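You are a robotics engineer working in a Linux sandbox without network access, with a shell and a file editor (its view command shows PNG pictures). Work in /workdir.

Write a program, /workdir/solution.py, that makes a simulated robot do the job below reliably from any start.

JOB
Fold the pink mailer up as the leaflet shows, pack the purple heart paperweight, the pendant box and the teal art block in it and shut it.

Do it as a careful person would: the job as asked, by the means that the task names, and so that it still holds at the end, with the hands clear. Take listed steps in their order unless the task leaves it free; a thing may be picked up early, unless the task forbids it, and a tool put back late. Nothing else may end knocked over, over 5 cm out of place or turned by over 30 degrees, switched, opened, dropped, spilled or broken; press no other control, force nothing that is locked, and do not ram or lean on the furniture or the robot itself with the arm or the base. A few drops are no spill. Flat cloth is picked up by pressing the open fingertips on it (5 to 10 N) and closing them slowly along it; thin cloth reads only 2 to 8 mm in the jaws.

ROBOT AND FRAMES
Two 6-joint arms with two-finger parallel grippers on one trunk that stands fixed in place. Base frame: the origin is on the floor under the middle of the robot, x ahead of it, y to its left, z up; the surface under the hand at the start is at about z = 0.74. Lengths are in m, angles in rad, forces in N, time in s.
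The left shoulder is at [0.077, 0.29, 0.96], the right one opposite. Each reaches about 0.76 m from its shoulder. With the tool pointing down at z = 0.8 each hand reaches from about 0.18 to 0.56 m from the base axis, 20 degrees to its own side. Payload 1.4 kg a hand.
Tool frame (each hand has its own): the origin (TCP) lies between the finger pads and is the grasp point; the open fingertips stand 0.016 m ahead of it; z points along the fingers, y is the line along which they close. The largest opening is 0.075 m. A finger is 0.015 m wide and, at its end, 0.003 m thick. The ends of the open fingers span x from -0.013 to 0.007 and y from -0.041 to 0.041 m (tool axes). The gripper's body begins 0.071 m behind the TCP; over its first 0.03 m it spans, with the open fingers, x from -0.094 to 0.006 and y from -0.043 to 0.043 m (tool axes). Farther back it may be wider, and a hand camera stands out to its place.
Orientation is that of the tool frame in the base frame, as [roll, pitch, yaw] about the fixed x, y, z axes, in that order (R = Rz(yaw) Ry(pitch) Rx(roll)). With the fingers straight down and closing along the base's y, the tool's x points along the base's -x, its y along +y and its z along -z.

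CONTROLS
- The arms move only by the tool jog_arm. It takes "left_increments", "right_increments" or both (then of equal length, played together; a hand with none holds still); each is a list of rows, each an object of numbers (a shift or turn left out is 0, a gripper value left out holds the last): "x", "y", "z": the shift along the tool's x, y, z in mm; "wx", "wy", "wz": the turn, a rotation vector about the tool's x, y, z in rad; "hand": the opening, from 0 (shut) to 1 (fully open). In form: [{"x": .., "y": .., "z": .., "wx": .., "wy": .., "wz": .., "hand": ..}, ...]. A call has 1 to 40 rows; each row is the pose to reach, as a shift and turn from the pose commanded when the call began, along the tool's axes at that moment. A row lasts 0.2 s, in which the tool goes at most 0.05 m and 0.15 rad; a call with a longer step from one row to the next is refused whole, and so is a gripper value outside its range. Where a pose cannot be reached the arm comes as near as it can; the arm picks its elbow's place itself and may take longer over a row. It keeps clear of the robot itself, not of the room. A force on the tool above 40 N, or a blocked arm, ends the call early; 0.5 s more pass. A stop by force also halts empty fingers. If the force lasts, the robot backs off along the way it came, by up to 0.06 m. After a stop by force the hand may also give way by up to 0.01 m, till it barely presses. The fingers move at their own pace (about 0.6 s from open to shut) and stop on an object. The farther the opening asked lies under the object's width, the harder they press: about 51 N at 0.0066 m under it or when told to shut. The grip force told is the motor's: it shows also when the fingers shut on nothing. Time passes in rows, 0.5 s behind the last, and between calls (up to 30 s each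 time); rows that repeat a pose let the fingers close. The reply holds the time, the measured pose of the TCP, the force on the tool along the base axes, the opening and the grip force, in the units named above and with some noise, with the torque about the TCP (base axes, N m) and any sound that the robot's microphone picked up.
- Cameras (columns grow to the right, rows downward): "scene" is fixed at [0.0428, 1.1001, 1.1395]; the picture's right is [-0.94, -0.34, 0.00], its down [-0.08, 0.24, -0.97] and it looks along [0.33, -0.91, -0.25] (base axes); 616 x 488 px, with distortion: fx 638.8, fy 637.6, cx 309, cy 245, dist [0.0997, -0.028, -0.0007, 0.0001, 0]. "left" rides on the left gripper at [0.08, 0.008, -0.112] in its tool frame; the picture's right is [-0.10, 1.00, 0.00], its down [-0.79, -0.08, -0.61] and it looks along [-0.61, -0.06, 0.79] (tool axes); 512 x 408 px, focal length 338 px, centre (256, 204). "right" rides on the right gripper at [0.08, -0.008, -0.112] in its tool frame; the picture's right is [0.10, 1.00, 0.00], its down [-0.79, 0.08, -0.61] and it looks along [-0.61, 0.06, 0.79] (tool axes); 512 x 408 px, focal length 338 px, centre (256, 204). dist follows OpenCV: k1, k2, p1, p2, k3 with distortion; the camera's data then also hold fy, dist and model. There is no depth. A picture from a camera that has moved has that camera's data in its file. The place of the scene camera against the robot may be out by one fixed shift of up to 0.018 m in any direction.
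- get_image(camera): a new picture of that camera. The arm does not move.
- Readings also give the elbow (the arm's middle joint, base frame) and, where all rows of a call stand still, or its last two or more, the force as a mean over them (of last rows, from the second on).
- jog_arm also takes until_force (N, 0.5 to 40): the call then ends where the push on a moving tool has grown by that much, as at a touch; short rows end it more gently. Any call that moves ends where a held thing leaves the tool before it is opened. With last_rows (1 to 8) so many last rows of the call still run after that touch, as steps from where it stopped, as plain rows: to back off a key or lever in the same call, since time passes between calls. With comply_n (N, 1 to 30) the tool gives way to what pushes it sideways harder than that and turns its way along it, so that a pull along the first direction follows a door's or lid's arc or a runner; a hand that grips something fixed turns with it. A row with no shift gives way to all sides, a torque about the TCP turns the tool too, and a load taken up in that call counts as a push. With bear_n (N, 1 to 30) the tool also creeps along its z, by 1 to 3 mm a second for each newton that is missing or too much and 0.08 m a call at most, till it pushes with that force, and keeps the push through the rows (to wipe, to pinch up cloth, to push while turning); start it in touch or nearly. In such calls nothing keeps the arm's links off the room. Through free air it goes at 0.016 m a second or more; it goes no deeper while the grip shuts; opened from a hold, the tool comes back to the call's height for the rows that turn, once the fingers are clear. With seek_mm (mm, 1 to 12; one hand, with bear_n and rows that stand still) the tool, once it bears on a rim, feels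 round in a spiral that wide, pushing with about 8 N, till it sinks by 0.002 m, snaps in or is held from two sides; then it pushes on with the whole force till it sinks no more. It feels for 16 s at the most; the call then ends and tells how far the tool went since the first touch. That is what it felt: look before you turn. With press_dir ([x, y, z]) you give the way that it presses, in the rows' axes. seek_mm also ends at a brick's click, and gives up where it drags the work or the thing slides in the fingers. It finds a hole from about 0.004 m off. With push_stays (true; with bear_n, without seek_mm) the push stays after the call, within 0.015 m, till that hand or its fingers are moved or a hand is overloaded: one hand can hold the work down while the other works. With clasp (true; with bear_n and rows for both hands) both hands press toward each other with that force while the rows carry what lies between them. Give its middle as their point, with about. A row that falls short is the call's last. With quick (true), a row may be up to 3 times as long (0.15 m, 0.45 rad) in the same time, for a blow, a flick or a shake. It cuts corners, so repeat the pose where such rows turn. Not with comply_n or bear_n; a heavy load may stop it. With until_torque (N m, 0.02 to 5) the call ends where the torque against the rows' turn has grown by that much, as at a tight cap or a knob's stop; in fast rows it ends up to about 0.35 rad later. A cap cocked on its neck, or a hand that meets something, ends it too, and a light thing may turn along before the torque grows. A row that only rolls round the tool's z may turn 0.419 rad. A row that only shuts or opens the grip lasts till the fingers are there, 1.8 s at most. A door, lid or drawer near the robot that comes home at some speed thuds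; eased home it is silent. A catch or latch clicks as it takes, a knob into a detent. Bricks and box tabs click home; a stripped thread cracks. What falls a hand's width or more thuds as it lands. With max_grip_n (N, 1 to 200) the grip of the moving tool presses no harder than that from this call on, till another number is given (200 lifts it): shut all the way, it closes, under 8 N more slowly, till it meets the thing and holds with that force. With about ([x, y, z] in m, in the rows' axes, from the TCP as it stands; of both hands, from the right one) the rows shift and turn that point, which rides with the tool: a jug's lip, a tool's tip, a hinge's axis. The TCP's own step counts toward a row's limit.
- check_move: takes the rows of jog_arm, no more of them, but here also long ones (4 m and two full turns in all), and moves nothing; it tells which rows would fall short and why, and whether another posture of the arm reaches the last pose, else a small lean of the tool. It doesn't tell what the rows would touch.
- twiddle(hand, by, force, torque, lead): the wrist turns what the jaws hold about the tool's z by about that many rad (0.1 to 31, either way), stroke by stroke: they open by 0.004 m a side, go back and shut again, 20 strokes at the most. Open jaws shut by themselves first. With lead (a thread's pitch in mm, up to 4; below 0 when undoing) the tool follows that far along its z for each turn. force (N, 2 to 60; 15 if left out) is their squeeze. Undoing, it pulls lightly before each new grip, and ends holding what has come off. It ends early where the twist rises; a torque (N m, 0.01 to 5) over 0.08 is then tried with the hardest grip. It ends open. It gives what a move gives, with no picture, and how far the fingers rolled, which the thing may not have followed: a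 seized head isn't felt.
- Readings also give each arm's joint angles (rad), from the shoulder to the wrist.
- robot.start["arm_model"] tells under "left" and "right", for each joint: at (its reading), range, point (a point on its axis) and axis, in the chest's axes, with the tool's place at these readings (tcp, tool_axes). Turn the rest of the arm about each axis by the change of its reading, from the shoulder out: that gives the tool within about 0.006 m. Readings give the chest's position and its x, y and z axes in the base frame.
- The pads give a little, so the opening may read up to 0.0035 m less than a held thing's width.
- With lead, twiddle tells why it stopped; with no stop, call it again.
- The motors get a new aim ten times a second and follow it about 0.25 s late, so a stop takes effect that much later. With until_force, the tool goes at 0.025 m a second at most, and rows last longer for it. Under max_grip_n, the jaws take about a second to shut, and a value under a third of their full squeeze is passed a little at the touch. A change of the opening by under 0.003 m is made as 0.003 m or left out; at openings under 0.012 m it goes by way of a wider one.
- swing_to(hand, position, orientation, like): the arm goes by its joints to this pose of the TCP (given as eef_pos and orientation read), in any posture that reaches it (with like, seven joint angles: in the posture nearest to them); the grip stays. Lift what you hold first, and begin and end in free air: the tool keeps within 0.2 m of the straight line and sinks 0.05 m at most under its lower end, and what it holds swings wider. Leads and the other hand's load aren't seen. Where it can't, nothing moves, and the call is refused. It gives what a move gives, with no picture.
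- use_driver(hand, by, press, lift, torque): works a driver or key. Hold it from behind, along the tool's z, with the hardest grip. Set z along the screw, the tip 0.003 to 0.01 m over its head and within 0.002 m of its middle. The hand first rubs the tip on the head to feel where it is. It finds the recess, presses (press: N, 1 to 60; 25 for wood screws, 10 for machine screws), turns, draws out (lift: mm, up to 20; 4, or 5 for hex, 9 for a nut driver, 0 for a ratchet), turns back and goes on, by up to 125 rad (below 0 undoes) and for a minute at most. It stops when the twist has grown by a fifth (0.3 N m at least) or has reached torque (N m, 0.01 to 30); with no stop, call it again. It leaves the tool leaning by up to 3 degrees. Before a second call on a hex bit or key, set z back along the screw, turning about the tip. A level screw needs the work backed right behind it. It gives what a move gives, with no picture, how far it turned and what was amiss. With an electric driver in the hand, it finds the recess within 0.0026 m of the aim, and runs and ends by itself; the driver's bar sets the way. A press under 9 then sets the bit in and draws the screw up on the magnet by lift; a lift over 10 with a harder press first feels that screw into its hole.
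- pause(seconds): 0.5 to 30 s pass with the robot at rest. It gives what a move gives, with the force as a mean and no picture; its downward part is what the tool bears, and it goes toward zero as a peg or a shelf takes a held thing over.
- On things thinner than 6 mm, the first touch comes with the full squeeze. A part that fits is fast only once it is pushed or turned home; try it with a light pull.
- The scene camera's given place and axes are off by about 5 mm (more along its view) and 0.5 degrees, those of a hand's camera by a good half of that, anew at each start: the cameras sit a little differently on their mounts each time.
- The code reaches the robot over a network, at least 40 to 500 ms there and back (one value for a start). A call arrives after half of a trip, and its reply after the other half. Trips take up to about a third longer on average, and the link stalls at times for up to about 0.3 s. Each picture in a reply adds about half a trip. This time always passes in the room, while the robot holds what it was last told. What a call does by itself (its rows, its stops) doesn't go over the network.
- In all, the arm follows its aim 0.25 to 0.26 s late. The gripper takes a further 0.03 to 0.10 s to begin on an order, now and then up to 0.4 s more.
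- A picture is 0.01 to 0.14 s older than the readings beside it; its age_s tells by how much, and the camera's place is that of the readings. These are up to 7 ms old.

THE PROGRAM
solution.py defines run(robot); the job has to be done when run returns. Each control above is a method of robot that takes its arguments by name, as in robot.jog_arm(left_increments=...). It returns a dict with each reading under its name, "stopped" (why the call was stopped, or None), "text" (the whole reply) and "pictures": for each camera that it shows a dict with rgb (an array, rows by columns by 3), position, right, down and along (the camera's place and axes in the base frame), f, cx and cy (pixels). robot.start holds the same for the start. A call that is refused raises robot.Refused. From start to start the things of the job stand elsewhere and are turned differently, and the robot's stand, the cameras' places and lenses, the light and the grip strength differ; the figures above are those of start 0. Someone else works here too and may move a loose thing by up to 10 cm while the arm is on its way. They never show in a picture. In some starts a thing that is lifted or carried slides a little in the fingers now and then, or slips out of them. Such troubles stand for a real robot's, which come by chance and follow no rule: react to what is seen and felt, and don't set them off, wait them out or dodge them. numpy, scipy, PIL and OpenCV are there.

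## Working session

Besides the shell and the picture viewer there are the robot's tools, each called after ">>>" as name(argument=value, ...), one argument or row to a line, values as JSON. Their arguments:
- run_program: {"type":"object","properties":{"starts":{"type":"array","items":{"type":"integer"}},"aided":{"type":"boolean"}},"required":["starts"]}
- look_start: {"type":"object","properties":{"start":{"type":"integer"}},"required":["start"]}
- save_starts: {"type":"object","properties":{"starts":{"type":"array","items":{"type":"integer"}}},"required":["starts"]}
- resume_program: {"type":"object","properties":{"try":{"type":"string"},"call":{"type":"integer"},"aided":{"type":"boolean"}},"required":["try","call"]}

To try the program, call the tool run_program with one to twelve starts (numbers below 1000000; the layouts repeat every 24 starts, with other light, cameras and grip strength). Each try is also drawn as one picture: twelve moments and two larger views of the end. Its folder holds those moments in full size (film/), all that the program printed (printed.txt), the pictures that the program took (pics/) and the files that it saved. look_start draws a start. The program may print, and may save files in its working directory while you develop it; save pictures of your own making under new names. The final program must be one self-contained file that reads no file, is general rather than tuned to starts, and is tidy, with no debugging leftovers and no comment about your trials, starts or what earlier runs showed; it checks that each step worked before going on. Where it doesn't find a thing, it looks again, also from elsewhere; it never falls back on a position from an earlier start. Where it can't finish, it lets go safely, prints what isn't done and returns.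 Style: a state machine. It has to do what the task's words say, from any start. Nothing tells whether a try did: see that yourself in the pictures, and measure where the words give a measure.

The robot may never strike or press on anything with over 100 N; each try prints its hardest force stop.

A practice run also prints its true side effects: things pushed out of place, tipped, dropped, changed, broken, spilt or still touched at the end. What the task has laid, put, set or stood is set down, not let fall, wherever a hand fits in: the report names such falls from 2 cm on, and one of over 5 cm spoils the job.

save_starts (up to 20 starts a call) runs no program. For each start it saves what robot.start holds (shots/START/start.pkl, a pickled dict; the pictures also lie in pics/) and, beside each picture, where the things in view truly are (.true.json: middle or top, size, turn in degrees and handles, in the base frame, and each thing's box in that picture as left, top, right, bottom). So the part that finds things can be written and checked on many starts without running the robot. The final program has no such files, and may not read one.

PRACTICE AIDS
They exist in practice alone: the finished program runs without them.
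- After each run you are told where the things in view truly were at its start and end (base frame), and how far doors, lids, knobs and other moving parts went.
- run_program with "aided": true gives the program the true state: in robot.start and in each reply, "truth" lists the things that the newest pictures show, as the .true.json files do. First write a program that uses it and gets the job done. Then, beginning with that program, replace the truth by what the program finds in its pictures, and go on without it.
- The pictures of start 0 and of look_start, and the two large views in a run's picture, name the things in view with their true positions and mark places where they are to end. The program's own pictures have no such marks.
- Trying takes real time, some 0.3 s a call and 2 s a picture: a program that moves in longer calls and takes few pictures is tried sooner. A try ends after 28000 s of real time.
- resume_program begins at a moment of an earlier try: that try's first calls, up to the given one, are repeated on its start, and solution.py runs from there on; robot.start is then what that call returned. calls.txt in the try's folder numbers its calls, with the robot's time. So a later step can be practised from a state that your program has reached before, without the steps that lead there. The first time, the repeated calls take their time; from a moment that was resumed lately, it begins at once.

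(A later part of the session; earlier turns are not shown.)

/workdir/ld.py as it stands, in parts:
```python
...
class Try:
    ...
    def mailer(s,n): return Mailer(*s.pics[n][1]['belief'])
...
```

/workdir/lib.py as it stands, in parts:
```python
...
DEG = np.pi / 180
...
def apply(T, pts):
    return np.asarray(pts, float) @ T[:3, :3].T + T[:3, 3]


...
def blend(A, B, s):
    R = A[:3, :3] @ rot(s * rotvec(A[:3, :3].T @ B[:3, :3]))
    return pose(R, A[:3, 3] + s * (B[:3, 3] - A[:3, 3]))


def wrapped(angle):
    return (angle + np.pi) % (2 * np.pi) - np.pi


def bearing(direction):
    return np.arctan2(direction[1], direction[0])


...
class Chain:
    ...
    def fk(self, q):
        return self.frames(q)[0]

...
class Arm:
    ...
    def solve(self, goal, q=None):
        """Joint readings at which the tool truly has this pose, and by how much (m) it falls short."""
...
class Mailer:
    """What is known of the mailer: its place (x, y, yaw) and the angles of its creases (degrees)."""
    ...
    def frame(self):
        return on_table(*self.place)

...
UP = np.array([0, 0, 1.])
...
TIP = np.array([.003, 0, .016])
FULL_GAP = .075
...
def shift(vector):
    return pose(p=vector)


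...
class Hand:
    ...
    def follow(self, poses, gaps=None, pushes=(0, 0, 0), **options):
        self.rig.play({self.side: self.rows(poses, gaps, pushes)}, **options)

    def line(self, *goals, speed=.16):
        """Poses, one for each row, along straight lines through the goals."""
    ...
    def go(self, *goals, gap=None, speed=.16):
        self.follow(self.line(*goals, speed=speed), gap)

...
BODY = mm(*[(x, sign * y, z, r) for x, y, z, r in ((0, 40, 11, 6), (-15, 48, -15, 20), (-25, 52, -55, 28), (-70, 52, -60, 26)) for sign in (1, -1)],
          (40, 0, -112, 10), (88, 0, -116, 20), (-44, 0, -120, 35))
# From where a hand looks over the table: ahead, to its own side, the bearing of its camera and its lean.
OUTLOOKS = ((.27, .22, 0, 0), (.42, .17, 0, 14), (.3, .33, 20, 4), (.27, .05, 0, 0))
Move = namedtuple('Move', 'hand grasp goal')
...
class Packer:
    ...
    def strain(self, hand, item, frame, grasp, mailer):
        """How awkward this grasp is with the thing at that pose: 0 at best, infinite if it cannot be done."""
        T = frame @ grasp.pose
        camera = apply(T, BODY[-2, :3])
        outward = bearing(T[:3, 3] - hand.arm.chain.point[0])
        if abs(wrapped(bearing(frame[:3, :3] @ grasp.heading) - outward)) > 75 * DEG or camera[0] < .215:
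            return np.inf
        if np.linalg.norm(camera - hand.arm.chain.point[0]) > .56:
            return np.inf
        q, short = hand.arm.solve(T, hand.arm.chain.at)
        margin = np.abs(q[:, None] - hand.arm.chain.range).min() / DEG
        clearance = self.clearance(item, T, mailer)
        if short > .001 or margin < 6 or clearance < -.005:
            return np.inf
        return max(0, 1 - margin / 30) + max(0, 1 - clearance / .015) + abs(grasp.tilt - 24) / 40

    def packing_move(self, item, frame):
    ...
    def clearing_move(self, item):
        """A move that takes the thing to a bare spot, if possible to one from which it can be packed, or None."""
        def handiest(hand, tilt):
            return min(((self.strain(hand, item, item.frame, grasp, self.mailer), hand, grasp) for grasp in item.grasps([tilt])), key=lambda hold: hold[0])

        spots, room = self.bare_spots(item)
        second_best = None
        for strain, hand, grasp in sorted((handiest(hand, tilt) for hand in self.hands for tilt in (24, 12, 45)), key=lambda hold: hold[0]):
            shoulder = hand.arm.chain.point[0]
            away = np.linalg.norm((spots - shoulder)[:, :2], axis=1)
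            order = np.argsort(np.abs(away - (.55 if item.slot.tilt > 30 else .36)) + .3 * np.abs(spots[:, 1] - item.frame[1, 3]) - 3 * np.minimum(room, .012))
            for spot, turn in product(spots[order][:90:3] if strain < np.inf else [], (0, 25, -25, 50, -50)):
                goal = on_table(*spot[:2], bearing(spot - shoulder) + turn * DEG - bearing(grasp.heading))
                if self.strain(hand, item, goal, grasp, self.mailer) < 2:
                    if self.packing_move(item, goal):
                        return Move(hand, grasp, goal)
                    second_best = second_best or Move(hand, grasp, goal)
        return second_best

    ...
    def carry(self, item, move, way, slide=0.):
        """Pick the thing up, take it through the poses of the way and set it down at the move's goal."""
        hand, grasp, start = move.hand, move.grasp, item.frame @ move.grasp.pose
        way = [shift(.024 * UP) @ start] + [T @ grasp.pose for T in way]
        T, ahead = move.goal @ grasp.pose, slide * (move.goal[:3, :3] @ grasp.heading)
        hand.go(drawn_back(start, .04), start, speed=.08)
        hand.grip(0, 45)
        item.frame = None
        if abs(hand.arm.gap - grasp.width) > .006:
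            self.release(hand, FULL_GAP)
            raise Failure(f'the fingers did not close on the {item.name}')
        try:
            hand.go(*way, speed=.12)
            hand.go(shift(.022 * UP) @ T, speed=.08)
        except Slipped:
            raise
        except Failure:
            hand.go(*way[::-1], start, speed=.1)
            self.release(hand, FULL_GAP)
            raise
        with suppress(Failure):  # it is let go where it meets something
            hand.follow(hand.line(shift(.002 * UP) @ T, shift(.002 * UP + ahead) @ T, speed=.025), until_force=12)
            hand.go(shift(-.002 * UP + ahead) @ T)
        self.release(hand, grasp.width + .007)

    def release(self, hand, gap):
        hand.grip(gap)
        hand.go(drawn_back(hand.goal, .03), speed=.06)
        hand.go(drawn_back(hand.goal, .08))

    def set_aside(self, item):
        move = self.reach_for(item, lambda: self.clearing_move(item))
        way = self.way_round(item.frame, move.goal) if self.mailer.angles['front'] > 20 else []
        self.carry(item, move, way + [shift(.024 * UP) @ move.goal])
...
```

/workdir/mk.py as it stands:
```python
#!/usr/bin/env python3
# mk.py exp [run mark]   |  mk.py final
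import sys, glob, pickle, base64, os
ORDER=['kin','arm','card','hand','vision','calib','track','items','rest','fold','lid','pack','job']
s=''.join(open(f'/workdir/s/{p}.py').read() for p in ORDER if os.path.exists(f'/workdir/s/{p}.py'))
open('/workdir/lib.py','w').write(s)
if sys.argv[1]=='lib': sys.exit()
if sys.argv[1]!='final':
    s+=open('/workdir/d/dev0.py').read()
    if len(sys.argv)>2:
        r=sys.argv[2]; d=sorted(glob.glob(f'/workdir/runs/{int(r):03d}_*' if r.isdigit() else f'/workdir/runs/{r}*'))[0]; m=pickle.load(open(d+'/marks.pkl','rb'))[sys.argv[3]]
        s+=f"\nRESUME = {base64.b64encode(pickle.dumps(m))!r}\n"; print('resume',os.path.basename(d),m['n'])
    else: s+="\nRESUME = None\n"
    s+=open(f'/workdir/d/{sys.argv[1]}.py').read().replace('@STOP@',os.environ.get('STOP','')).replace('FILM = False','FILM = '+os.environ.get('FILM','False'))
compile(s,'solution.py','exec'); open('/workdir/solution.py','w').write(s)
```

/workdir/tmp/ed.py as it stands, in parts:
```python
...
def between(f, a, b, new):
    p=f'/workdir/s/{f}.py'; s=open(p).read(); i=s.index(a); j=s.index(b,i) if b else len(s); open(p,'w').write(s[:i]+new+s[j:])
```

```bash
cd /workdir && cat > tmp/e5.py <<'EOF'
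from tmp.ed import *
between('pack','''        T = frame @ grasp.pose
        camera''','''        margin = np.abs''','''        T, shoulder = frame @ grasp.pose, hand.arm.chain.point[0]
        outward = bearing(T[:3, 3] - shoulder)
        if abs(wrapped(bearing(frame[:3, :3] @ grasp.heading) - outward)) > 85 * DEG or np.linalg.norm(apply(T, CAMERA) - shoulder) > .56:
            return np.inf
        q, short = hand.arm.solve(T, hand.arm.chain.at)
        ahead = min(apply(hand.arm.chain.fk(q), np.array([CAMERA, TIP]))[:, 0] - [.184, .232])  # of the robot's own body
''')
sub('pack','''        if short > .001 or margin < 6 or clearance < -.005:
            return np.inf
        return max(0, 1 - margin / 30) + max(0, 1 - clearance / .015) + abs(grasp.tilt - 24) / 40
''','''        if short > .001 or margin < 6 or clearance < -.005 or ahead < 0:
            return np.inf
        return max(0, 1 - margin / 30) + max(0, 1 - clearance / .015) + max(0, 1.5 - ahead / .02) + abs(grasp.tilt - 24) / 40
''')
sub('pack','''          (40, 0, -112, 10), (88, 0, -116, 20), (-44, 0, -120, 35))
''','''          (40, 0, -112, 10), (88, 0, -116, 20), (-44, 0, -120, 35))
CAMERA = BODY[-2, :3]
''')
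sub('pack','for tilt in (24, 12, 45))','for tilt in (24, 12, 45, 0))')
sub('pack','''                if self.strain(hand, item, goal, grasp, self.mailer) < 2:
''','''                half_way = shift(.06 * UP) @ blend(item.frame, goal, .5)
                if self.strain(hand, item, goal, grasp, self.mailer) < 1.5 and self.strain(hand, item, half_way, grasp, Mailer(self.mailer.place)) < np.inf:
''')
between('pack','''        try:
            hand.go(*way, speed=.12)''','''    def release''','''        try:
            hand.go(*way, speed=.12)
            hand.go(shift(.022 * UP) @ T, speed=.08)
        except Slipped:
            raise
        except Failure:
            passed = np.argmin([np.linalg.norm((P - hand.goal)[:3, 3]) for P in way])
            with suppress(Failure):
                hand.go(*way[max(passed - 1, 0)::-1], speed=.1)
            self.set_down(hand, shift((start - hand.goal)[2, 3] * UP) @ hand.goal, FULL_GAP)
            raise
        self.set_down(hand, T, grasp.width + .007, ahead)

    def set_down(self, hand, T, gap, ahead=(0, 0, 0)):
        """Lower the thing in the hand to T, slide it ahead and let go of it; where it meets something, it is let go there."""
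        with suppress(Failure):
            hand.follow(hand.line(shift(.002 * UP) @ T, shift(.002 * UP + ahead) @ T, speed=.025), until_force=12)
            hand.go(shift(-.002 * UP + ahead) @ T)
        self.release(hand, gap)

''')
EOF
./py tmp/e5.py; ./py mk.py lib; ./py tmp/p1.py | grep -E "NONE|LATER|t0 |t12|s[1-9]\.[0-9]"
```

```text
 5 | purp l t0 s1.4 >0.51,0.25 h-6 | pend l t24 s0.0 >0.60,0.20 h15 | teal r t24 s0.0 >0.41,-0.36 h-10 0.3s
```

```bash
cd /workdir; ./py mk.py j1
```

```text
(no output)
```

>>> run_program(
  starts=[0,2,4,5,6,7,8,9],
  aided=true,
)

```text
start 0: the program ran to its end; ended at 1032 s after 491 calls; force stops 0; side effects: none; picture: runs/078_start0/film.png
truly, at the start (base frame, m): pink mailer middle [0.405, -0.06, 0.741], turned -68.0 degrees; purple heart paperweight middle [0.484, 0.293, 0.748], turned 101.0 degrees; pink mailer inside top [0.408, -0.058, 0.743], turned -68.0 degrees; pendant box middle [0.691, 0.121, 0.748], turned 87.0 degrees; teal art block middle [0.436, -0.408, 0.748], turned 35.0 degrees; pink mailer front wall middle [0.33, -0.089, 0.741], turned to 0.0 degrees (shut 90.0, open 0.0); pink mailer right front ear middle [0.371, -0.189, 0.741], turned to -0.0 degrees (shut 90.0, open 0.0); pink mailer left inner wall middle [0.337, 0.109, 0.741], turned to -0.0 degrees (shut 90.0, open 0.0); pink mailer left wall top middle [0.349, 0.08, 0.741], turned to -0.0 degrees (shut 90.0, open 0.0); pink mailer left outer wall middle [0.361, 0.05, 0.741], turned to -0.0 degrees (shut 90.0, open 0.0); pink mailer left front ear middle [0.291, 0.011, 0.741], turned to -0.0 degrees (shut 90.0, open 0.0); pink mailer right outer wall middle [0.448, -0.169, 0.741], turned to -0.0 degrees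 (shut 90.0, open 0.0); pink mailer right wall top middle [0.46, -0.199, 0.741], turned to -0.0 degrees (shut 90.0, open 0.0); pink mailer left back ear middle [0.438, 0.069, 0.741], turned to 0.0 degrees (shut 90.0, open 0.0); pink mailer right inner wall middle [0.472, -0.228, 0.741], turned to -0.0 degrees (shut 90.0, open 0.0); pink mailer back wall middle [0.479, -0.03, 0.741], turned to -0.0 degrees (shut 90.0, open 0.0)
truly, at the end (base frame, m): purple heart paperweight middle [0.396, 0.04, 0.751], turned 136.0 degrees; teal art block middle [0.395, -0.024, 0.751], turned 91.0 degrees; pink mailer left wall top middle [0.411, 0.088, 0.799], turned to 93.6 degrees (shut 90.0, open 0.0); pink mailer right wall top middle [0.415, -0.082, 0.799], turned to 94.1 degrees (shut 90.0, open 0.0); pink mailer left lid wing middle [0.41, 0.077, 0.785], turned to 97.6 degrees (shut 90.0, open 0.0); pink mailer right lid wing middle [0.412, -0.072, 0.785], turned to 95.4 degrees (shut 90.0, open 0.0); pink mailer left outer wall middle [0.411, 0.091, 0.771], turned to 89.5 degrees (shut 90.0, open 0.0); pink mailer right outer wall middle [0.415, -0.086, 0.771], turned to 89.6 degrees (shut 90.0, open 0.0); pink mailer lid middle [0.414, 0.003, 0.805], turned to 81.9 degrees (shut 90.0, open 0.0); pink mailer tuck flap middle [0.365, 0.002, 0.786], turned to 96.9 degrees (shut 90.0, open 0.0); pink mailer front wall middle [0.361, 0.002, 0.77], turned to 89.8 degrees (shut 90.0, open 0.0); pink mailer back wall middle [0.464, 0.004, 0.771], turned to 91.2 degrees (shut 90.0, open 0.0); gold paste cup middle [0.41, 0.49, 0.768], turned -40.0 degrees; small riser cup middle [0.493, 0.49, 0.76], turned -20.0 degrees; mailer leaflet middle [0.659, -0.443, 0.873], turned -105.0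 degrees
truly, parts that move: pink mailer front wall turns from 90 (shut) to 0 (open) degrees: 0 at the start, 0 to 140.1 on the way, 89.8 at the end; pink mailer right front ear turns from 90 (shut) to 0 (open) degrees: -0 at the start, -11.1 to 158.1 on the way, 89.8 at the end; pink mailer left inner wall turns from 90 (shut) to 0 (open) degrees: -0 at the start, -0 to 109.9 on the way, 85.7 at the end; pink mailer left wall top turns from 90 (shut) to 0 (open) degrees: -0 at the start, -0 to 95.1 on the way, 93.6 at the end; pink mailer left outer wall turns from 90 (shut) to 0 (open) degrees: -0 at the start, -0 to 90.4 on the way, 89.5 at the end; pink mailer left front ear turns from 90 (shut) to 0 (open) degrees: -0 at the start, -11.1 to 158.2 on the way, 89.5 at the end; pink mailer right outer wall turns from 90 (shut) to 0 (open) degrees: -0 at the start, -0.1 to 90.3 on the way, 89.6 at the end; pink mailer right wall top turns from 90 (shut) to 0 (open) degrees: -0 at the start, -0 to 95.1 on the way, 94.1 at the end
Trying to shut the lid: the lid jams
The mailer is folded, packed and shut.

start 2: the program ran to its end; ended at 213 s after 163 calls; force stops 0; side effects: none; picture: runs/078_start2/film.png
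truly, at the start (base frame, m): pink mailer middle [0.328, -0.011, 0.741], turned -105.0 degrees; purple heart paperweight middle [0.401, 0.273, 0.748], turned 40.0 degrees; pink mailer inside top [0.332, -0.012, 0.743], turned -105.0 degrees; pendant box middle [0.573, 0.104, 0.748], turned -58.0 degrees; teal art block middle [0.355, -0.29, 0.748], turned -56.0 degrees; pink mailer left front ear middle [0.279, 0.112, 0.741], turned to -0.0 degrees (shut 90.0, open 0.0); pink mailer left outer wall middle [0.358, 0.102, 0.741], turned to -0.0 degrees (shut 90.0, open 0.0); pink mailer left wall top middle [0.366, 0.134, 0.741], turned to -0.0 degrees (shut 90.0, open 0.0); pink mailer left inner wall middle [0.374, 0.164, 0.741], turned to -0.0 degrees (shut 90.0, open 0.0); pink mailer right wall top middle [0.291, -0.156, 0.741], turned to -0.0 degrees (shut 90.0, open 0.0); pink mailer right outer wall middle [0.299, -0.125, 0.741], turned to -0.0 degrees (shut 90.0, open 0.0); pink mailer right inner wall middle [0.283, -0.187, 0.741], turned to -0.0 degrees (shut 90.0, open 0.0); pink mailer front wall middle [0.251, 0.009, 0.741], turned to 0.0 degrees (shut 90.0, open 0.0); pink mailer left back ear middle [0.432, 0.073, 0.741], turned to 0.0 degrees (shut 90.0, open 0.0); pink mailer right back ear middle [0.378, -0.135, 0.741], turned to 0.0 degrees (shut 90.0, open 0.0); pink mailer back wall middle [0.406, -0.032, 0.741], turned to -0.0 degrees (shut 90.0, open 0.0)
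truly, at the end (base frame, m): pink mailer middle [0.328, -0.011, 0.741], turned -105.0 degrees; purple heart paperweight middle [0.511, 0.269, 0.748], turned 41.0 degrees; pink mailer inside top [0.332, -0.012, 0.743], turned -105.0 degrees; pendant box middle [0.573, 0.104, 0.748], turned -58.0 degrees; teal art block middle [0.355, -0.29, 0.748], turned -56.0 degrees; gold paste cup middle [0.31, 0.49, 0.768], turned -40.0 degrees; small riser cup middle [0.393, 0.49, 0.76], turned -20.0 degrees; pink mailer right inner wall middle [0.283, -0.187, 0.741], turned to -0.0 degrees (shut 90.0, open 0.0); small riser cup middle [0.31, 0.575, 0.76], turned -90.0 degrees; pink mailer right wall top middle [0.291, -0.156, 0.741], turned to -0.0 degrees (shut 90.0, open 0.0); pink mailer left inner wall middle [0.374, 0.164, 0.741], turned to -0.0 degrees (shut 90.0, open 0.0); red paste cup middle [0.476, 0.49, 0.768], turned -90.0 degrees; silver paste cup middle [0.393, 0.575, 0.768], turned 10.0 degrees; pink mailer right outer wall middle [0.299, -0.125, 0.741], turned to -0.0 degrees (shut 90.0, open 0.0); pink mailer left front ear middle [0.279, 0.112, 0.741], turned to -0.0 degrees (shut 90.0, open 0.0); pink mailer left wall top middle [0.366, 0.134, 0.741], turned to -0.0 degrees (shut 90.0, open 0.0)
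truly, parts that move: pink mailer left front ear turns from 90 (shut) to 0 (open) degrees: -0 at the start, -0 to -0 on the way, -0 at the end; pink mailer left outer wall turns from 90 (shut) to 0 (open) degrees: -0 at the start, -0 to -0 on the way, -0 at the end; pink mailer left wall top turns from 90 (shut) to 0 (open) degrees: -0 at the start, -0 to -0 on the way, -0 at the end; pink mailer left inner wall turns from 90 (shut) to 0 (open) degrees: -0 at the start, -0 to -0 on the way, -0 at the end; pink mailer right wall top turns from 90 (shut) to 0 (open) degrees: -0 at the start, -0 to -0 on the way, -0 at the end; pink mailer right outer wall turns from 90 (shut) to 0 (open) degrees: -0 at the start, -0 to -0 on the way, -0 at the end; pink mailer right inner wall turns from 90 (shut) to 0 (open) degrees: -0 at the start, -0 to -0 on the way, -0 at the end; pink mailer front wall turns from 90 (shut) to 0 (open) degrees: 0 at the start, 0 to 0 on the way, 0 at the end
Trying to move the pendant box out of the way: the left hand cannot reach [0.559 0.091 0.873]
Trying to move the pendant box out of the way: the left hand cannot reach [0.559 0.091 0.873]
Trying to move the pendant box out of the way: the left hand cannot reach [0.559 0.091 0.873]
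Trying to move the pendant box out of the way: the left hand cannot reach [0.559 0.091 0.873]
Trying to move the pendant box out of the way: the left hand cannot reach [0.559 0.091 0.873]
Trying to move the pendant box out of the way: the left hand cannot reach [0.559 0.091 0.873]
Stopped: could not move the pendant box out of the way. Not done: stand the front wall up; fold the left back ear in; stand the back wall up; fold the right back ear in; fold the right front ear in; fold the left front ear in; roll the right side wall over; roll the left side wall over; pack the purple heart paperweight; pack the pendant box; pack the teal art block; fold the right wing in; fold the left wing in; fold the tuck flap; shut the lid

start 4: the program ran to its end; ended at 851 s after 431 calls; force stops 0; side effects: none; picture: runs/078_start4/film.png
truly, at the start (base frame, m): pink mailer middle [0.383, -0.062, 0.741], turned -97.0 degrees; purple heart paperweight middle [0.485, 0.204, 0.748], turned 97.0 degrees; pink mailer inside top [0.387, -0.062, 0.743], turned -97.0 degrees; pendant box middle [0.628, 0.203, 0.748], turned -27.0 degrees; teal art block middle [0.348, -0.322, 0.748], turned -87.0 degrees; pink mailer right wall top middle [0.364, -0.21, 0.741], turned to -0.0 degrees (shut 90.0, open 0.0); pink mailer right inner wall middle [0.36, -0.241, 0.741], turned to -0.0 degrees (shut 90.0, open 0.0); pink mailer right outer wall middle [0.368, -0.178, 0.741], turned to -0.0 degrees (shut 90.0, open 0.0); gold paste cup middle [0.31, 0.49, 0.768], turned -40.0 degrees; pink mailer right back ear middle [0.448, -0.178, 0.741], turned to 0.0 degrees (shut 90.0, open 0.0); pink mailer right front ear middle [0.291, -0.158, 0.741], turned to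 -0.0 degrees (shut 90.0, open 0.0); small riser cup middle [0.31, 0.575, 0.76], turned -90.0 degrees; small riser cup middle [0.393, 0.49, 0.76], turned -20.0 degrees; pink mailer right lid wing middle [0.529, -0.179, 0.741], turned to 0.0 degrees (shut 90.0, open 0.0); pink mailer back wall middle [0.463, -0.072, 0.741], turned to -0.0 degrees (shut 90.0, open 0.0); silver paste cup middle [0.393, 0.575, 0.768], turned 10.0 degrees
truly, at the end (base frame, m): pink mailer middle [0.412, -0.001, 0.741], turned -93.0 degrees; purple heart paperweight middle [0.398, 0.037, 0.751], turned 131.0 degrees; pink mailer inside top [0.416, -0.002, 0.743], turned -93.0 degrees; pendant box middle [0.628, 0.203, 0.748], turned -27.0 degrees; teal art block middle [0.401, -0.36, 0.748], turned -10.0 degrees; gold paste cup middle [0.31, 0.49, 0.768], turned -40.0 degrees; small riser cup middle [0.393, 0.49, 0.76], turned -20.0 degrees; small riser cup middle [0.31, 0.575, 0.76], turned -90.0 degrees; silver paste cup middle [0.393, 0.575, 0.768], turned 10.0 degrees; red paste cup middle [0.476, 0.49, 0.768], turned -90.0 degrees; pink mailer right lid wing middle [0.459, -0.102, 0.85], turned to 0.1 degrees (shut 90.0, open 0.0); pink mailer right wall top middle [0.407, -0.086, 0.8], turned to 78.6 degrees (shut 90.0, open 0.0); pink mailer left lid wing middle [0.47, 0.094, 0.85], turned to 0.1 degrees (shut 90.0, open 0.0); pink mailer left wall top middle [0.417, 0.084, 0.8], turned to 84.2 degrees (shut 90.0, open 0.0); small riser cup middle [0.476, 0.575, 0.76], turned 50.0 degrees; pink mailer right outer wall middle [0.407, -0.09, 0.771], turned to 89.6 degrees (shut 90.0, open 0.0)
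truly, parts that move: pink mailer right wall top turns from 90 (shut) to 0 (open) degrees: -0 at the start, -0 to 80.9 on the way, 78.6 at the end; pink mailer right inner wall turns from 90 (shut) to 0 (open) degrees: -0 at the start, -0 to 111.3 on the way, 100.5 at the end; pink mailer right outer wall turns from 90 (shut) to 0 (open) degrees: -0 at the start, -0 to 90.2 on the way, 89.6 at the end; pink mailer right back ear turns from 90 (shut) to 0 (open) degrees: 0 at the start, -0.1 to 136.5 on the way, 89.5 at the end; pink mailer right front ear turns from 90 (shut) to 0 (open) degrees: -0 at the start, -9.8 to 157.9 on the way, 89.5 at the end; pink mailer right lid wing turns from 90 (shut) to 0 (open) degrees: 0 at the start, 0 to 0.2 on the way, 0.1 at the end; pink mailer back wall turns from 90 (shut) to 0 (open) degrees: -0 at the start, -0 to 91.9 on the way, 89.6 at the end; pink mailer front wall turns from 90 (shut) to 0 (open) degrees: 0 at the start, 0 to 139.5 on the way, 89.3 at the end
Trying to pack the pendant box: the pendant box is not where it was
Trying to pack the pendant box: the pendant box is not where it was
Trying to pack the pendant box: the pendant box is not where it was
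Trying to pack the pendant box: the pendant box is not where it was
Trying to pack the pendant box: the pendant box is not where it was
Trying to pack the pendant box: the pendant box is not where it was
Stopped: could not pack the pendant box. Not done: pack the pendant box; pack the teal art block; fold the right wing in; fold the left wing in; fold the tuck flap; shut the lid

start 5: the program ran to its end; ended at 1076 s after 759 calls; force stops 0; side effects: none; picture: runs/078_start5/film.png
truly, at the start (base frame, m): pink mailer middle [0.28, 0.03, 0.741], turned -96.0 degrees; purple heart paperweight middle [0.25, 0.289, 0.748], turned 17.0 degrees; pink mailer inside top [0.284, 0.029, 0.743], turned -96.0 degrees; pendant box middle [0.528, 0.16, 0.748], turned -102.0 degrees; teal art block middle [0.398, -0.298, 0.748], turned -91.0 degrees; pink mailer right back ear middle [0.347, -0.086, 0.741], turned to 0.0 degrees (shut 90.0, open 0.0); pink mailer right wall top middle [0.264, -0.119, 0.741], turned to -0.0 degrees (shut 90.0, open 0.0); pink mailer left wall top middle [0.297, 0.179, 0.741], turned to -0.0 degrees (shut 90.0, open 0.0); pink mailer left inner wall middle [0.3, 0.21, 0.741], turned to -0.0 degrees (shut 90.0, open 0.0); pink mailer right outer wall middle [0.268, -0.087, 0.741], turned to -0.0 degrees (shut 90.0, open 0.0); pink mailer right inner wall middle [0.261, -0.151, 0.741], turned to -0.0 degrees (shut 90.0, open 0.0); pink mailer left back ear middle [0.371, 0.128, 0.741], turned to 0.0 degrees (shut 90.0, open 0.0); pink mailer left outer wall middle [0.293, 0.146, 0.741], turned to -0.0 degrees (shut 90.0, open 0.0); pink mailer right lid wing middle [0.428, -0.085, 0.741], turned to 0.0 degrees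 (shut 90.0, open 0.0); pink mailer left lid wing middle [0.45, 0.11, 0.741], turned to 0.0 degrees (shut 90.0, open 0.0); pink mailer left front ear middle [0.213, 0.145, 0.741], turned to -0.0 degrees (shut 90.0, open 0.0)
truly, at the end (base frame, m): pink mailer middle [0.411, 0.007, 0.741], turned -92.0 degrees; purple heart paperweight middle [0.386, 0.033, 0.751], turned -47.0 degrees; pink mailer inside top [0.415, 0.007, 0.743], turned -92.0 degrees; pendant box middle [0.429, -0.014, 0.751], turned -1.0 degrees; teal art block middle [0.384, -0.02, 0.759], turned -92.0 degrees; gold paste cup middle [0.31, 0.49, 0.768], turned -40.0 degrees; pink mailer left lid wing middle [0.468, 0.104, 0.85], turned to 0.1 degrees (shut 90.0, open 0.0); pink mailer right lid wing middle [0.461, -0.092, 0.85], turned to 0.1 degrees (shut 90.0, open 0.0); pink mailer left wall top middle [0.414, 0.093, 0.8], turned to 85.1 degrees (shut 90.0, open 0.0); pink mailer right wall top middle [0.408, -0.078, 0.8], turned to 81.2 degrees (shut 90.0, open 0.0); mailer leaflet middle [0.6, -0.401, 0.873], turned -101.0 degrees; pink mailer left outer wall middle [0.414, 0.096, 0.771], turned to 89.5 degrees (shut 90.0, open 0.0); pink mailer right outer wall middle [0.408, -0.081, 0.771], turned to 89.6 degrees (shut 90.0, open 0.0); pink mailer right inner wall middle [0.409, -0.074, 0.772], turned to 98.0 degrees (shut 90.0, open 0.0); pink mailer tuck flap middle [0.466, 0.006, 0.925], turned to -0.0 degrees (shut 90.0, open 0.0); pink mailer front wall middle [0.359, 0.009, 0.77], turned to 89.3 degrees (shut 90.0, open 0.0)
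truly, parts that move: pink mailer right back ear turns from 90 (shut) to 0 (open) degrees: 0 at the start, -0.1 to 137.6 on the way, 89.4 at the end; pink mailer right wall top turns from 90 (shut) to 0 (open) degrees: -0 at the start, -0 to 82.9 on the way, 81.2 at the end; pink mailer left wall top turns from 90 (shut) to 0 (open) degrees: -0 at the start, -0.1 to 91 on the way, 85.1 at the end; pink mailer left inner wall turns from 90 (shut) to 0 (open) degrees: -0 at the start, -0 to 110 on the way, 94.2 at the end; pink mailer right outer wall turns from 90 (shut) to 0 (open) degrees: -0 at the start, -0 to 90.1 on the way, 89.6 at the end; pink mailer right inner wall turns from 90 (shut) to 0 (open) degrees: -0 at the start, -0 to 109.3 on the way, 98 at the end; pink mailer left back ear turns from 90 (shut) to 0 (open) degrees: 0 at the start, -0.1 to 166.1 on the way, 89.4 at the end; pink mailer left outer wall turns from 90 (shut) to 0 (open) degrees: -0 at the start, -0 to 90.1 on the way, 89.5 at the end
Trying to move the purple heart paperweight out of the way: the left hand cannot reach [0.507 0.29  0.898]
STOP 290 lock_side.side_wall.roll stopped in row 19 (right hand): the held thing left the tool; the commanded pose is now th
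STOP 384 pack.carry.set_down stopped in row 6 (right hand): the force on the tool changed by as much as was asked; the 
Stopped: could not find the things to pack. Not done: pack the teal art block; fold the right wing in; fold the left wing in; fold the tuck flap; shut the lid

start 6: the program ran to its end; ended at 928 s after 460 calls; force stops 0; side effects: none; picture: runs/078_start6/film.png
truly, at the start (base frame, m): pink mailer middle [0.459, -0.013, 0.741], turned -82.0 degrees; purple heart paperweight middle [0.541, 0.265, 0.748], turned -6.0 degrees; pink mailer inside top [0.463, -0.012, 0.743], turned -82.0 degrees; pendant box middle [0.59, 0.194, 0.748], turned -89.0 degrees; teal art block middle [0.386, -0.339, 0.748], turned 132.0 degrees; pink mailer right front ear middle [0.397, -0.131, 0.741], turned to -0.0 degrees (shut 90.0, open 0.0); pink mailer front wall middle [0.38, -0.025, 0.741], turned to 0.0 degrees (shut 90.0, open 0.0); gold paste cup middle [0.41, 0.49, 0.768], turned -40.0 degrees; pink mailer right outer wall middle [0.476, -0.129, 0.741], turned to -0.0 degrees (shut 90.0, open 0.0); pink mailer right wall top middle [0.481, -0.161, 0.741], turned to -0.0 degrees (shut 90.0, open 0.0); pink mailer left front ear middle [0.365, 0.082, 0.741], turned to -0.0 degrees (shut 90.0, open 0.0); pink mailer right inner wall middle [0.486, -0.192, 0.741], turned to -0.0 degrees (shut 90.0, open 0.0); small riser cup middle [0.41, 0.575, 0.76], turned -90.0 degrees; pink mailer right back ear middle [0.553, -0.108, 0.741], turned to 0.0 degrees (shut 90.0, open 0.0); pink mailer left outer wall middle [0.442, 0.103, 0.741], turned to -0.0 degrees (shut 90.0, open 0.0); pink mailer back wall middle [0.539, -0.001,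 0.741], turned to -0.0 degrees (shut 90.0, open 0.0)
truly, at the end (base frame, m): purple heart paperweight middle [0.396, 0.056, 0.751], turned 43.0 degrees; teal art block middle [0.393, 0.004, 0.751], turned 179.0 degrees; pink mailer left wall top middle [0.416, 0.115, 0.799], turned to 91.2 degrees (shut 90.0, open 0.0); pink mailer left lid wing middle [0.413, 0.105, 0.785], turned to 96.6 degrees (shut 90.0, open 0.0); pink mailer right wall top middle [0.413, -0.055, 0.799], turned to 94.9 degrees (shut 90.0, open 0.0); pink mailer left outer wall middle [0.416, 0.118, 0.771], turned to 89.5 degrees (shut 90.0, open 0.0); pink mailer lid middle [0.415, 0.03, 0.805], turned to 82.1 degrees (shut 90.0, open 0.0); pink mailer tuck flap middle [0.366, 0.031, 0.786], turned to 96.7 degrees (shut 90.0, open 0.0); pink mailer right lid wing middle [0.411, -0.044, 0.785], turned to 97.7 degrees (shut 90.0, open 0.0); pink mailer right outer wall middle [0.413, -0.059, 0.771], turned to 89.5 degrees (shut 90.0, open 0.0); pink mailer front wall middle [0.363, 0.031, 0.77], turned to 89.6 degrees (shut 90.0, open 0.0); pink mailer back wall middle [0.465, 0.029, 0.771], turned to 91.2 degrees (shut 90.0, open 0.0); gold paste cup middle [0.41, 0.49, 0.768], turned -40.0 degrees; small riser cup middle [0.493, 0.49, 0.76], turned -20.0 degrees; red paste cup middle [0.576, 0.49, 0.768], turned -90.0 degrees
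truly, parts that move: pink mailer right front ear turns from 90 (shut) to 0 (open) degrees: -0 at the start, -12.3 to 157.7 on the way, 89.4 at the end; pink mailer front wall turns from 90 (shut) to 0 (open) degrees: 0 at the start, 0 to 140.7 on the way, 89.6 at the end; pink mailer right outer wall turns from 90 (shut) to 0 (open) degrees: -0 at the start, -0.1 to 90.4 on the way, 89.5 at the end; pink mailer right wall top turns from 90 (shut) to 0 (open) degrees: -0 at the start, -0 to 95.1 on the way, 94.9 at the end; pink mailer left front ear turns from 90 (shut) to 0 (open) degrees: -0 at the start, -12.3 to 157.6 on the way, 89.4 at the end; pink mailer right inner wall turns from 90 (shut) to 0 (open) degrees: -0 at the start, -0 to 110.9 on the way, 84.4 at the end; pink mailer right back ear turns from 90 (shut) to 0 (open) degrees: 0 at the start, 0 to 137.9 on the way, 89.5 at the end; pink mailer left outer wall turns from 90 (shut) to 0 (open) degrees: -0 at the start, -0.1 to 90.4 on the way, 89.5 at the end
STOP 226 lock_side.side_wall.roll stopped in row 19 (right hand): the held thing left the tool; the commanded pose is now th
STOP 431 shut stopped in row 27 (left hand): the held thing left the tool; the commanded pose is now the
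Trying to shut the lid: stopped in row 27 (left hand): the held thing left the tool; the commanded pose is now the measured one
The mailer is folded, packed and shut.

start 7: the program ran to its end; ended at 1155 s after 541 calls; force stops 0; side effects: none; picture: runs/078_start7/film.png
truly, at the start (base frame, m): pink mailer middle [0.345, -0.086, 0.741], turned -71.0 degrees; purple heart paperweight middle [0.322, 0.239, 0.748], turned 148.0 degrees; pink mailer inside top [0.349, -0.085, 0.743], turned -71.0 degrees; pendant box middle [0.508, 0.232, 0.748], turned -10.0 degrees; teal art block middle [0.313, -0.304, 0.748], turned -143.0 degrees; pink mailer left inner wall middle [0.286, 0.086, 0.741], turned to -0.0 degrees (shut 90.0, open 0.0); pink mailer left wall top middle [0.296, 0.056, 0.741], turned to -0.0 degrees (shut 90.0, open 0.0); pink mailer left outer wall middle [0.307, 0.025, 0.741], turned to -0.0 degrees (shut 90.0, open 0.0); pink mailer left back ear middle [0.385, 0.041, 0.741], turned to 0.0 degrees (shut 90.0, open 0.0); pink mailer left front ear middle [0.235, -0.01, 0.741], turned to -0.0 degrees (shut 90.0, open 0.0); pink mailer left lid wing middle [0.464, 0.059, 0.741], turned to 0.0 degrees (shut 90.0, open 0.0); pink mailer right front ear middle [0.305, -0.213, 0.741], turned to -0.0 degrees (shut 90.0, open 0.0); pink mailer front wall middle [0.269, -0.112, 0.741], turned to 0.0 degrees (shut 90.0, open 0.0); pink mailer right outer wall middle [0.383, -0.197, 0.741], turned to -0.0 degrees (shut 90.0, open 0.0); pink mailer right wall top middle [0.394, -0.228, 0.741], turned to -0.0 degrees (shut 90.0, open 0.0); pink mailer back wall middle [0.421, -0.06, 0.741], turned to -0.0 degrees (shut 90.0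, open 0.0)
truly, at the end (base frame, m): pink mailer middle [0.424, 0.006, 0.741], turned -88.0 degrees; purple heart paperweight middle [0.301, 0.257, 0.748], turned 161.0 degrees; pink mailer inside top [0.428, 0.006, 0.743], turned -88.0 degrees; pendant box middle [0.605, 0.229, 0.748], turned -8.0 degrees; teal art block middle [0.313, -0.304, 0.748], turned -143.0 degrees; gold paste cup middle [0.31, 0.44, 0.768], turned -40.0 degrees; small riser cup middle [0.393, 0.44, 0.76], turned -20.0 degrees; small riser cup middle [0.31, 0.525, 0.76], turned -90.0 degrees; silver paste cup middle [0.393, 0.525, 0.768], turned 10.0 degrees; red paste cup middle [0.476, 0.44, 0.768], turned -90.0 degrees; pink mailer left inner wall middle [0.419, 0.147, 0.79], turned to 52.0 degrees (shut 90.0, open 0.0); small riser cup middle [0.476, 0.525, 0.76], turned 50.0 degrees; pink mailer left wall top middle [0.419, 0.152, 0.76], turned to 37.5 degrees (shut 90.0, open 0.0); pink mailer left lid wing middle [0.474, 0.106, 0.85], turned to 0.0 degrees (shut 90.0, open 0.0); pink mailer right lid wing middle [0.481, -0.09, 0.85], turned to 0.1 degrees (shut 90.0, open 0.0); pink mailer right wall top middle [0.427, -0.079, 0.8], turned to 74.1 degrees (shut 90.0, open 0.0)
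truly, parts that move: pink mailer left inner wall turns from 90 (shut) to 0 (open) degrees: -0 at the start, -0 to 110.6 on the way, 52 at the end; pink mailer left wall top turns from 90 (shut) to 0 (open) degrees: -0 at the start, -0 to 89.6 on the way, 37.5 at the end; pink mailer left outer wall turns from 90 (shut) to 0 (open) degrees: -0 at the start, -0 to 90.1 on the way, 15.4 at the end; pink mailer left back ear turns from 90 (shut) to 0 (open) degrees: 0 at the start, -0.1 to 165.7 on the way, 95.2 at the end; pink mailer left front ear turns from 90 (shut) to 0 (open) degrees: -0 at the start, -8.3 to 158.2 on the way, 85.2 at the end; pink mailer left lid wing turns from 90 (shut) to 0 (open) degrees: 0 at the start, 0 to 0.1 on the way, 0 at the end; pink mailer right front ear turns from 90 (shut) to 0 (open) degrees: -0 at the start, -8.3 to 158.6 on the way, 89.5 at the end; pink mailer front wall turns from 90 (shut) to 0 (open) degrees: 0 at the start, 0 to 138.8 on the way, 91 at the end
STOP 296 lock_side.side_wall.seat stopped in row 4 (left hand): the force on the tool changed by as much as was asked; the c
Stopped: could not roll the left side wall over. Not done: roll the left side wall over; pack the purple heart paperweight; pack the pendant box; pack the teal art block; fold the right wing in; fold the left wing in; fold the tuck flap; shut the lid

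start 8: the program ran to its end; ended at 912 s after 480 calls; force stops 0; side effects: none; picture: runs/078_start8/film.png
truly, at the start (base frame, m): pink mailer middle [0.469, -0.086, 0.741], turned -69.0 degrees; purple heart paperweight middle [0.431, 0.244, 0.748], turned 78.0 degrees; pink mailer inside top [0.473, -0.084, 0.743], turned -69.0 degrees; pendant box middle [0.684, 0.118, 0.748], turned 44.0 degrees; teal art block middle [0.35, -0.341, 0.748], turned -161.0 degrees; pink mailer right front ear middle [0.434, -0.215, 0.741], turned to -0.0 degrees (shut 90.0, open 0.0); pink mailer front wall middle [0.394, -0.115, 0.741], turned to 0.0 degrees (shut 90.0, open 0.0); pink mailer right outer wall middle [0.511, -0.195, 0.741], turned to -0.0 degrees (shut 90.0, open 0.0); pink mailer right wall top middle [0.523, -0.226, 0.741], turned to -0.0 degrees (shut 90.0, open 0.0); pink mailer left front ear middle [0.356, -0.014, 0.741], turned to -0.0 degrees (shut 90.0, open 0.0); pink mailer right inner wall middle [0.534, -0.255, 0.741], turned to -0.0 degrees (shut 90.0, open 0.0); pink mailer left inner wall middle [0.403, 0.083, 0.741], turned to -0.0 degrees (shut 90.0, open 0.0); pink mailer left wall top middle [0.415, 0.054, 0.741], turned to -0.0 degrees (shut 90.0, open 0.0); pink mailer left outer wall middle [0.426, 0.024, 0.741], turned to -0.0 degrees (shut 90.0, open 0.0); pink mailer right back ear middle [0.581, -0.157, 0.741], turned to 0.0 degrees (shut 90.0, open 0.0); pink mailer back wall middle [0.544, -0.057, 0.741], turned to -0.0 degrees (shut 90.0, open 0.0)
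truly, at the end (base frame, m): pink mailer right wall top middle [0.433, -0.093, 0.799], turned to 95.0 degrees (shut 90.0, open 0.0); pink mailer left wall top middle [0.43, 0.077, 0.799], turned to 93.2 degrees (shut 90.0, open 0.0); pink mailer right lid wing middle [0.434, -0.083, 0.776], turned to 97.1 degrees (shut 90.0, open 0.0); pink mailer right outer wall middle [0.433, -0.097, 0.771], turned to 89.5 degrees (shut 90.0, open 0.0); pink mailer right inner wall middle [0.433, -0.09, 0.771], turned to 84.3 degrees (shut 90.0, open 0.0); pink mailer left outer wall middle [0.43, 0.08, 0.771], turned to 89.5 degrees (shut 90.0, open 0.0); pink mailer left lid wing middle [0.431, 0.066, 0.776], turned to 96.7 degrees (shut 90.0, open 0.0); pink mailer left inner wall middle [0.43, 0.073, 0.771], turned to 86.1 degrees (shut 90.0, open 0.0); pink mailer lid middle [0.432, -0.008, 0.797], turned to 91.5 degrees (shut 90.0, open 0.0); pink mailer front wall middle [0.38, -0.009, 0.77], turned to 89.3 degrees (shut 90.0, open 0.0); pink mailer tuck flap middle [0.383, -0.009, 0.769], turned to 88.1 degrees (shut 90.0, open 0.0); pink mailer back wall middle [0.482, -0.007, 0.771], turned to 91.1 degrees (shut 90.0, open 0.0); gold paste cup middle [0.41, 0.44, 0.768], turned -40.0 degrees; red paste cup middle [0.576, 0.44, 0.768], turned -90.0 degrees; mailer leaflet middle [0.636, -0.477, 0.873], turned -121.0 degrees
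truly, parts that move: pink mailer right front ear turns from 90 (shut) to 0 (open) degrees: -0 at the start, -11.4 to 158 on the way, 89.4 at the end; pink mailer front wall turns from 90 (shut) to 0 (open) degrees: 0 at the start, 0 to 140.3 on the way, 89.3 at the end; pink mailer right outer wall turns from 90 (shut) to 0 (open) degrees: -0 at the start, -0 to 90.3 on the way, 89.5 at the end; pink mailer right wall top turns from 90 (shut) to 0 (open) degrees: -0 at the start, -0 to 95.6 on the way, 95 at the end; pink mailer left front ear turns from 90 (shut) to 0 (open) degrees: -0 at the start, -11.4 to 158 on the way, 89.4 at the end; pink mailer right inner wall turns from 90 (shut) to 0 (open) degrees: -0 at the start, -0 to 103.7 on the way, 84.3 at the end; pink mailer left inner wall turns from 90 (shut) to 0 (open) degrees: -0 at the start, -0 to 111 on the way, 86.1 at the end; pink mailer left wall top turns from 90 (shut) to 0 (open) degrees: -0 at the start, -0 to 95.2 on the way, 93.2 at the end
STOP 270 lock_side.side_wall.roll stopped in row 19 (right hand): the held thing left the tool; the commanded pose is now th
The mailer is folded, packed and shut.

start 9: the program ran to its end; ended at 773 s after 428 calls; force stops 0; side effects: none; picture: runs/078_start9/film.png
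truly, at the start (base frame, m): pink mailer middle [0.484, -0.047, 0.741], turned -79.0 degrees; purple heart paperweight middle [0.38, 0.247, 0.748], turned 147.0 degrees; pink mailer inside top [0.488, -0.046, 0.743], turned -79.0 degrees; pendant box middle [0.613, 0.202, 0.748], turned 170.0 degrees; teal art block middle [0.349, -0.255, 0.748], turned 148.0 degrees; pink mailer front wall middle [0.405, -0.062, 0.741], turned to 0.0 degrees (shut 90.0, open 0.0); pink mailer right front ear middle [0.427, -0.167, 0.741], turned to -0.0 degrees (shut 90.0, open 0.0); pink mailer left front ear middle [0.386, 0.044, 0.741], turned to -0.0 degrees (shut 90.0, open 0.0); pink mailer right outer wall middle [0.506, -0.162, 0.741], turned to -0.0 degrees (shut 90.0, open 0.0); pink mailer right wall top middle [0.512, -0.194, 0.741], turned to -0.0 degrees (shut 90.0, open 0.0); pink mailer left outer wall middle [0.462, 0.068, 0.741], turned to -0.0 degrees (shut 90.0, open 0.0); pink mailer right inner wall middle [0.518, -0.225, 0.741], turned to -0.0 degrees (shut 90.0, open 0.0); pink mailer left inner wall middle [0.45, 0.131, 0.741], turned to -0.0 degrees (shut 90.0, open 0.0); pink mailer left wall top middle [0.456, 0.1, 0.741], turned to -0.0 degrees (shut 90.0, open 0.0); pink mailer back wall middle [0.563, -0.032, 0.741], turned to -0.0 degrees (shut 90.0, open 0.0); pink mailer right back ear middle [0.582, -0.137, 0.741], turned to 0.0 degrees (shut 90.0, open 0.0)
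truly, at the end (base frame, m): pink mailer middle [0.431, 0.003, 0.741], turned -89.0 degrees; purple heart paperweight middle [0.411, 0.042, 0.751], turned -135.0 degrees; pink mailer inside top [0.435, 0.003, 0.743], turned -89.0 degrees; pendant box middle [0.613, 0.202, 0.748], turned 170.0 degrees; teal art block middle [0.42, -0.358, 0.748], turned 81.0 degrees; gold paste cup middle [0.36, 0.49, 0.768], turned -40.0 degrees; small riser cup middle [0.36, 0.575, 0.76], turned -90.0 degrees; silver paste cup middle [0.443, 0.575, 0.768], turned 10.0 degrees; pink mailer left lid wing middle [0.483, 0.102, 0.85], turned to 0.1 degrees (shut 90.0, open 0.0); pink mailer left wall top middle [0.43, 0.088, 0.8], turned to 84.2 degrees (shut 90.0, open 0.0); pink mailer right lid wing middle [0.486, -0.094, 0.85], turned to 0.1 degrees (shut 90.0, open 0.0); pink mailer right wall top middle [0.433, -0.082, 0.8], turned to 80.9 degrees (shut 90.0, open 0.0); pink mailer left outer wall middle [0.43, 0.092, 0.771], turned to 89.5 degrees (shut 90.0, open 0.0); pink mailer left inner wall middle [0.43, 0.085, 0.772], turned to 95.1 degrees (shut 90.0, open 0.0); pink mailer right outer wall middle [0.433, -0.085, 0.771], turned to 89.6 degrees (shut 90.0, open 0.0); pink mailer right inner wall middle [0.433, -0.078, 0.772], turned to 98.3 degrees (shut 90.0, open 0.0)
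truly, parts that move: pink mailer front wall turns from 90 (shut) to 0 (open) degrees: 0 at the start, 0 to 141.2 on the way, 89.3 at the end; pink mailer right front ear turns from 90 (shut) to 0 (open) degrees: -0 at the start, -13.3 to 158.3 on the way, 89.4 at the end; pink mailer left front ear turns from 90 (shut) to 0 (open) degrees: -0 at the start, -13.3 to 159.1 on the way, 89.4 at the end; pink mailer right outer wall turns from 90 (shut) to 0 (open) degrees: -0 at the start, -0 to 90.3 on the way, 89.6 at the end; pink mailer right wall top turns from 90 (shut) to 0 (open) degrees: -0 at the start, -0 to 85.3 on the way, 80.9 at the end; pink mailer left outer wall turns from 90 (shut) to 0 (open) degrees: -0 at the start, -0.1 to 90.4 on the way, 89.5 at the end; pink mailer right inner wall turns from 90 (shut) to 0 (open) degrees: -0 at the start, -0 to 110.7 on the way, 98.3 at the end; pink mailer left inner wall turns from 90 (shut) to 0 (open) degrees: -0 at the start, -0 to 111.1 on the way, 95.1 at the end
STOP 266 lock_side.side_wall.seat stopped in row 5 (right hand): the force on the tool changed by as much as was asked; the 
Trying to pack the pendant box: the pendant box is not where it was
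Trying to pack the pendant box: the pendant box is not where it was
Trying to pack the pendant box: the pendant box is not where it was
Trying to pack the pendant box: the pendant box is not where it was
Trying to pack the pendant box: the pendant box is not where it was
Trying to pack the pendant box: the pendant box is not where it was
Stopped: could not pack the pendant box. Not done: pack the pendant box; pack the teal art block; fold the right wing in; fold the left wing in; fold the tuck flap; shut the lid
```

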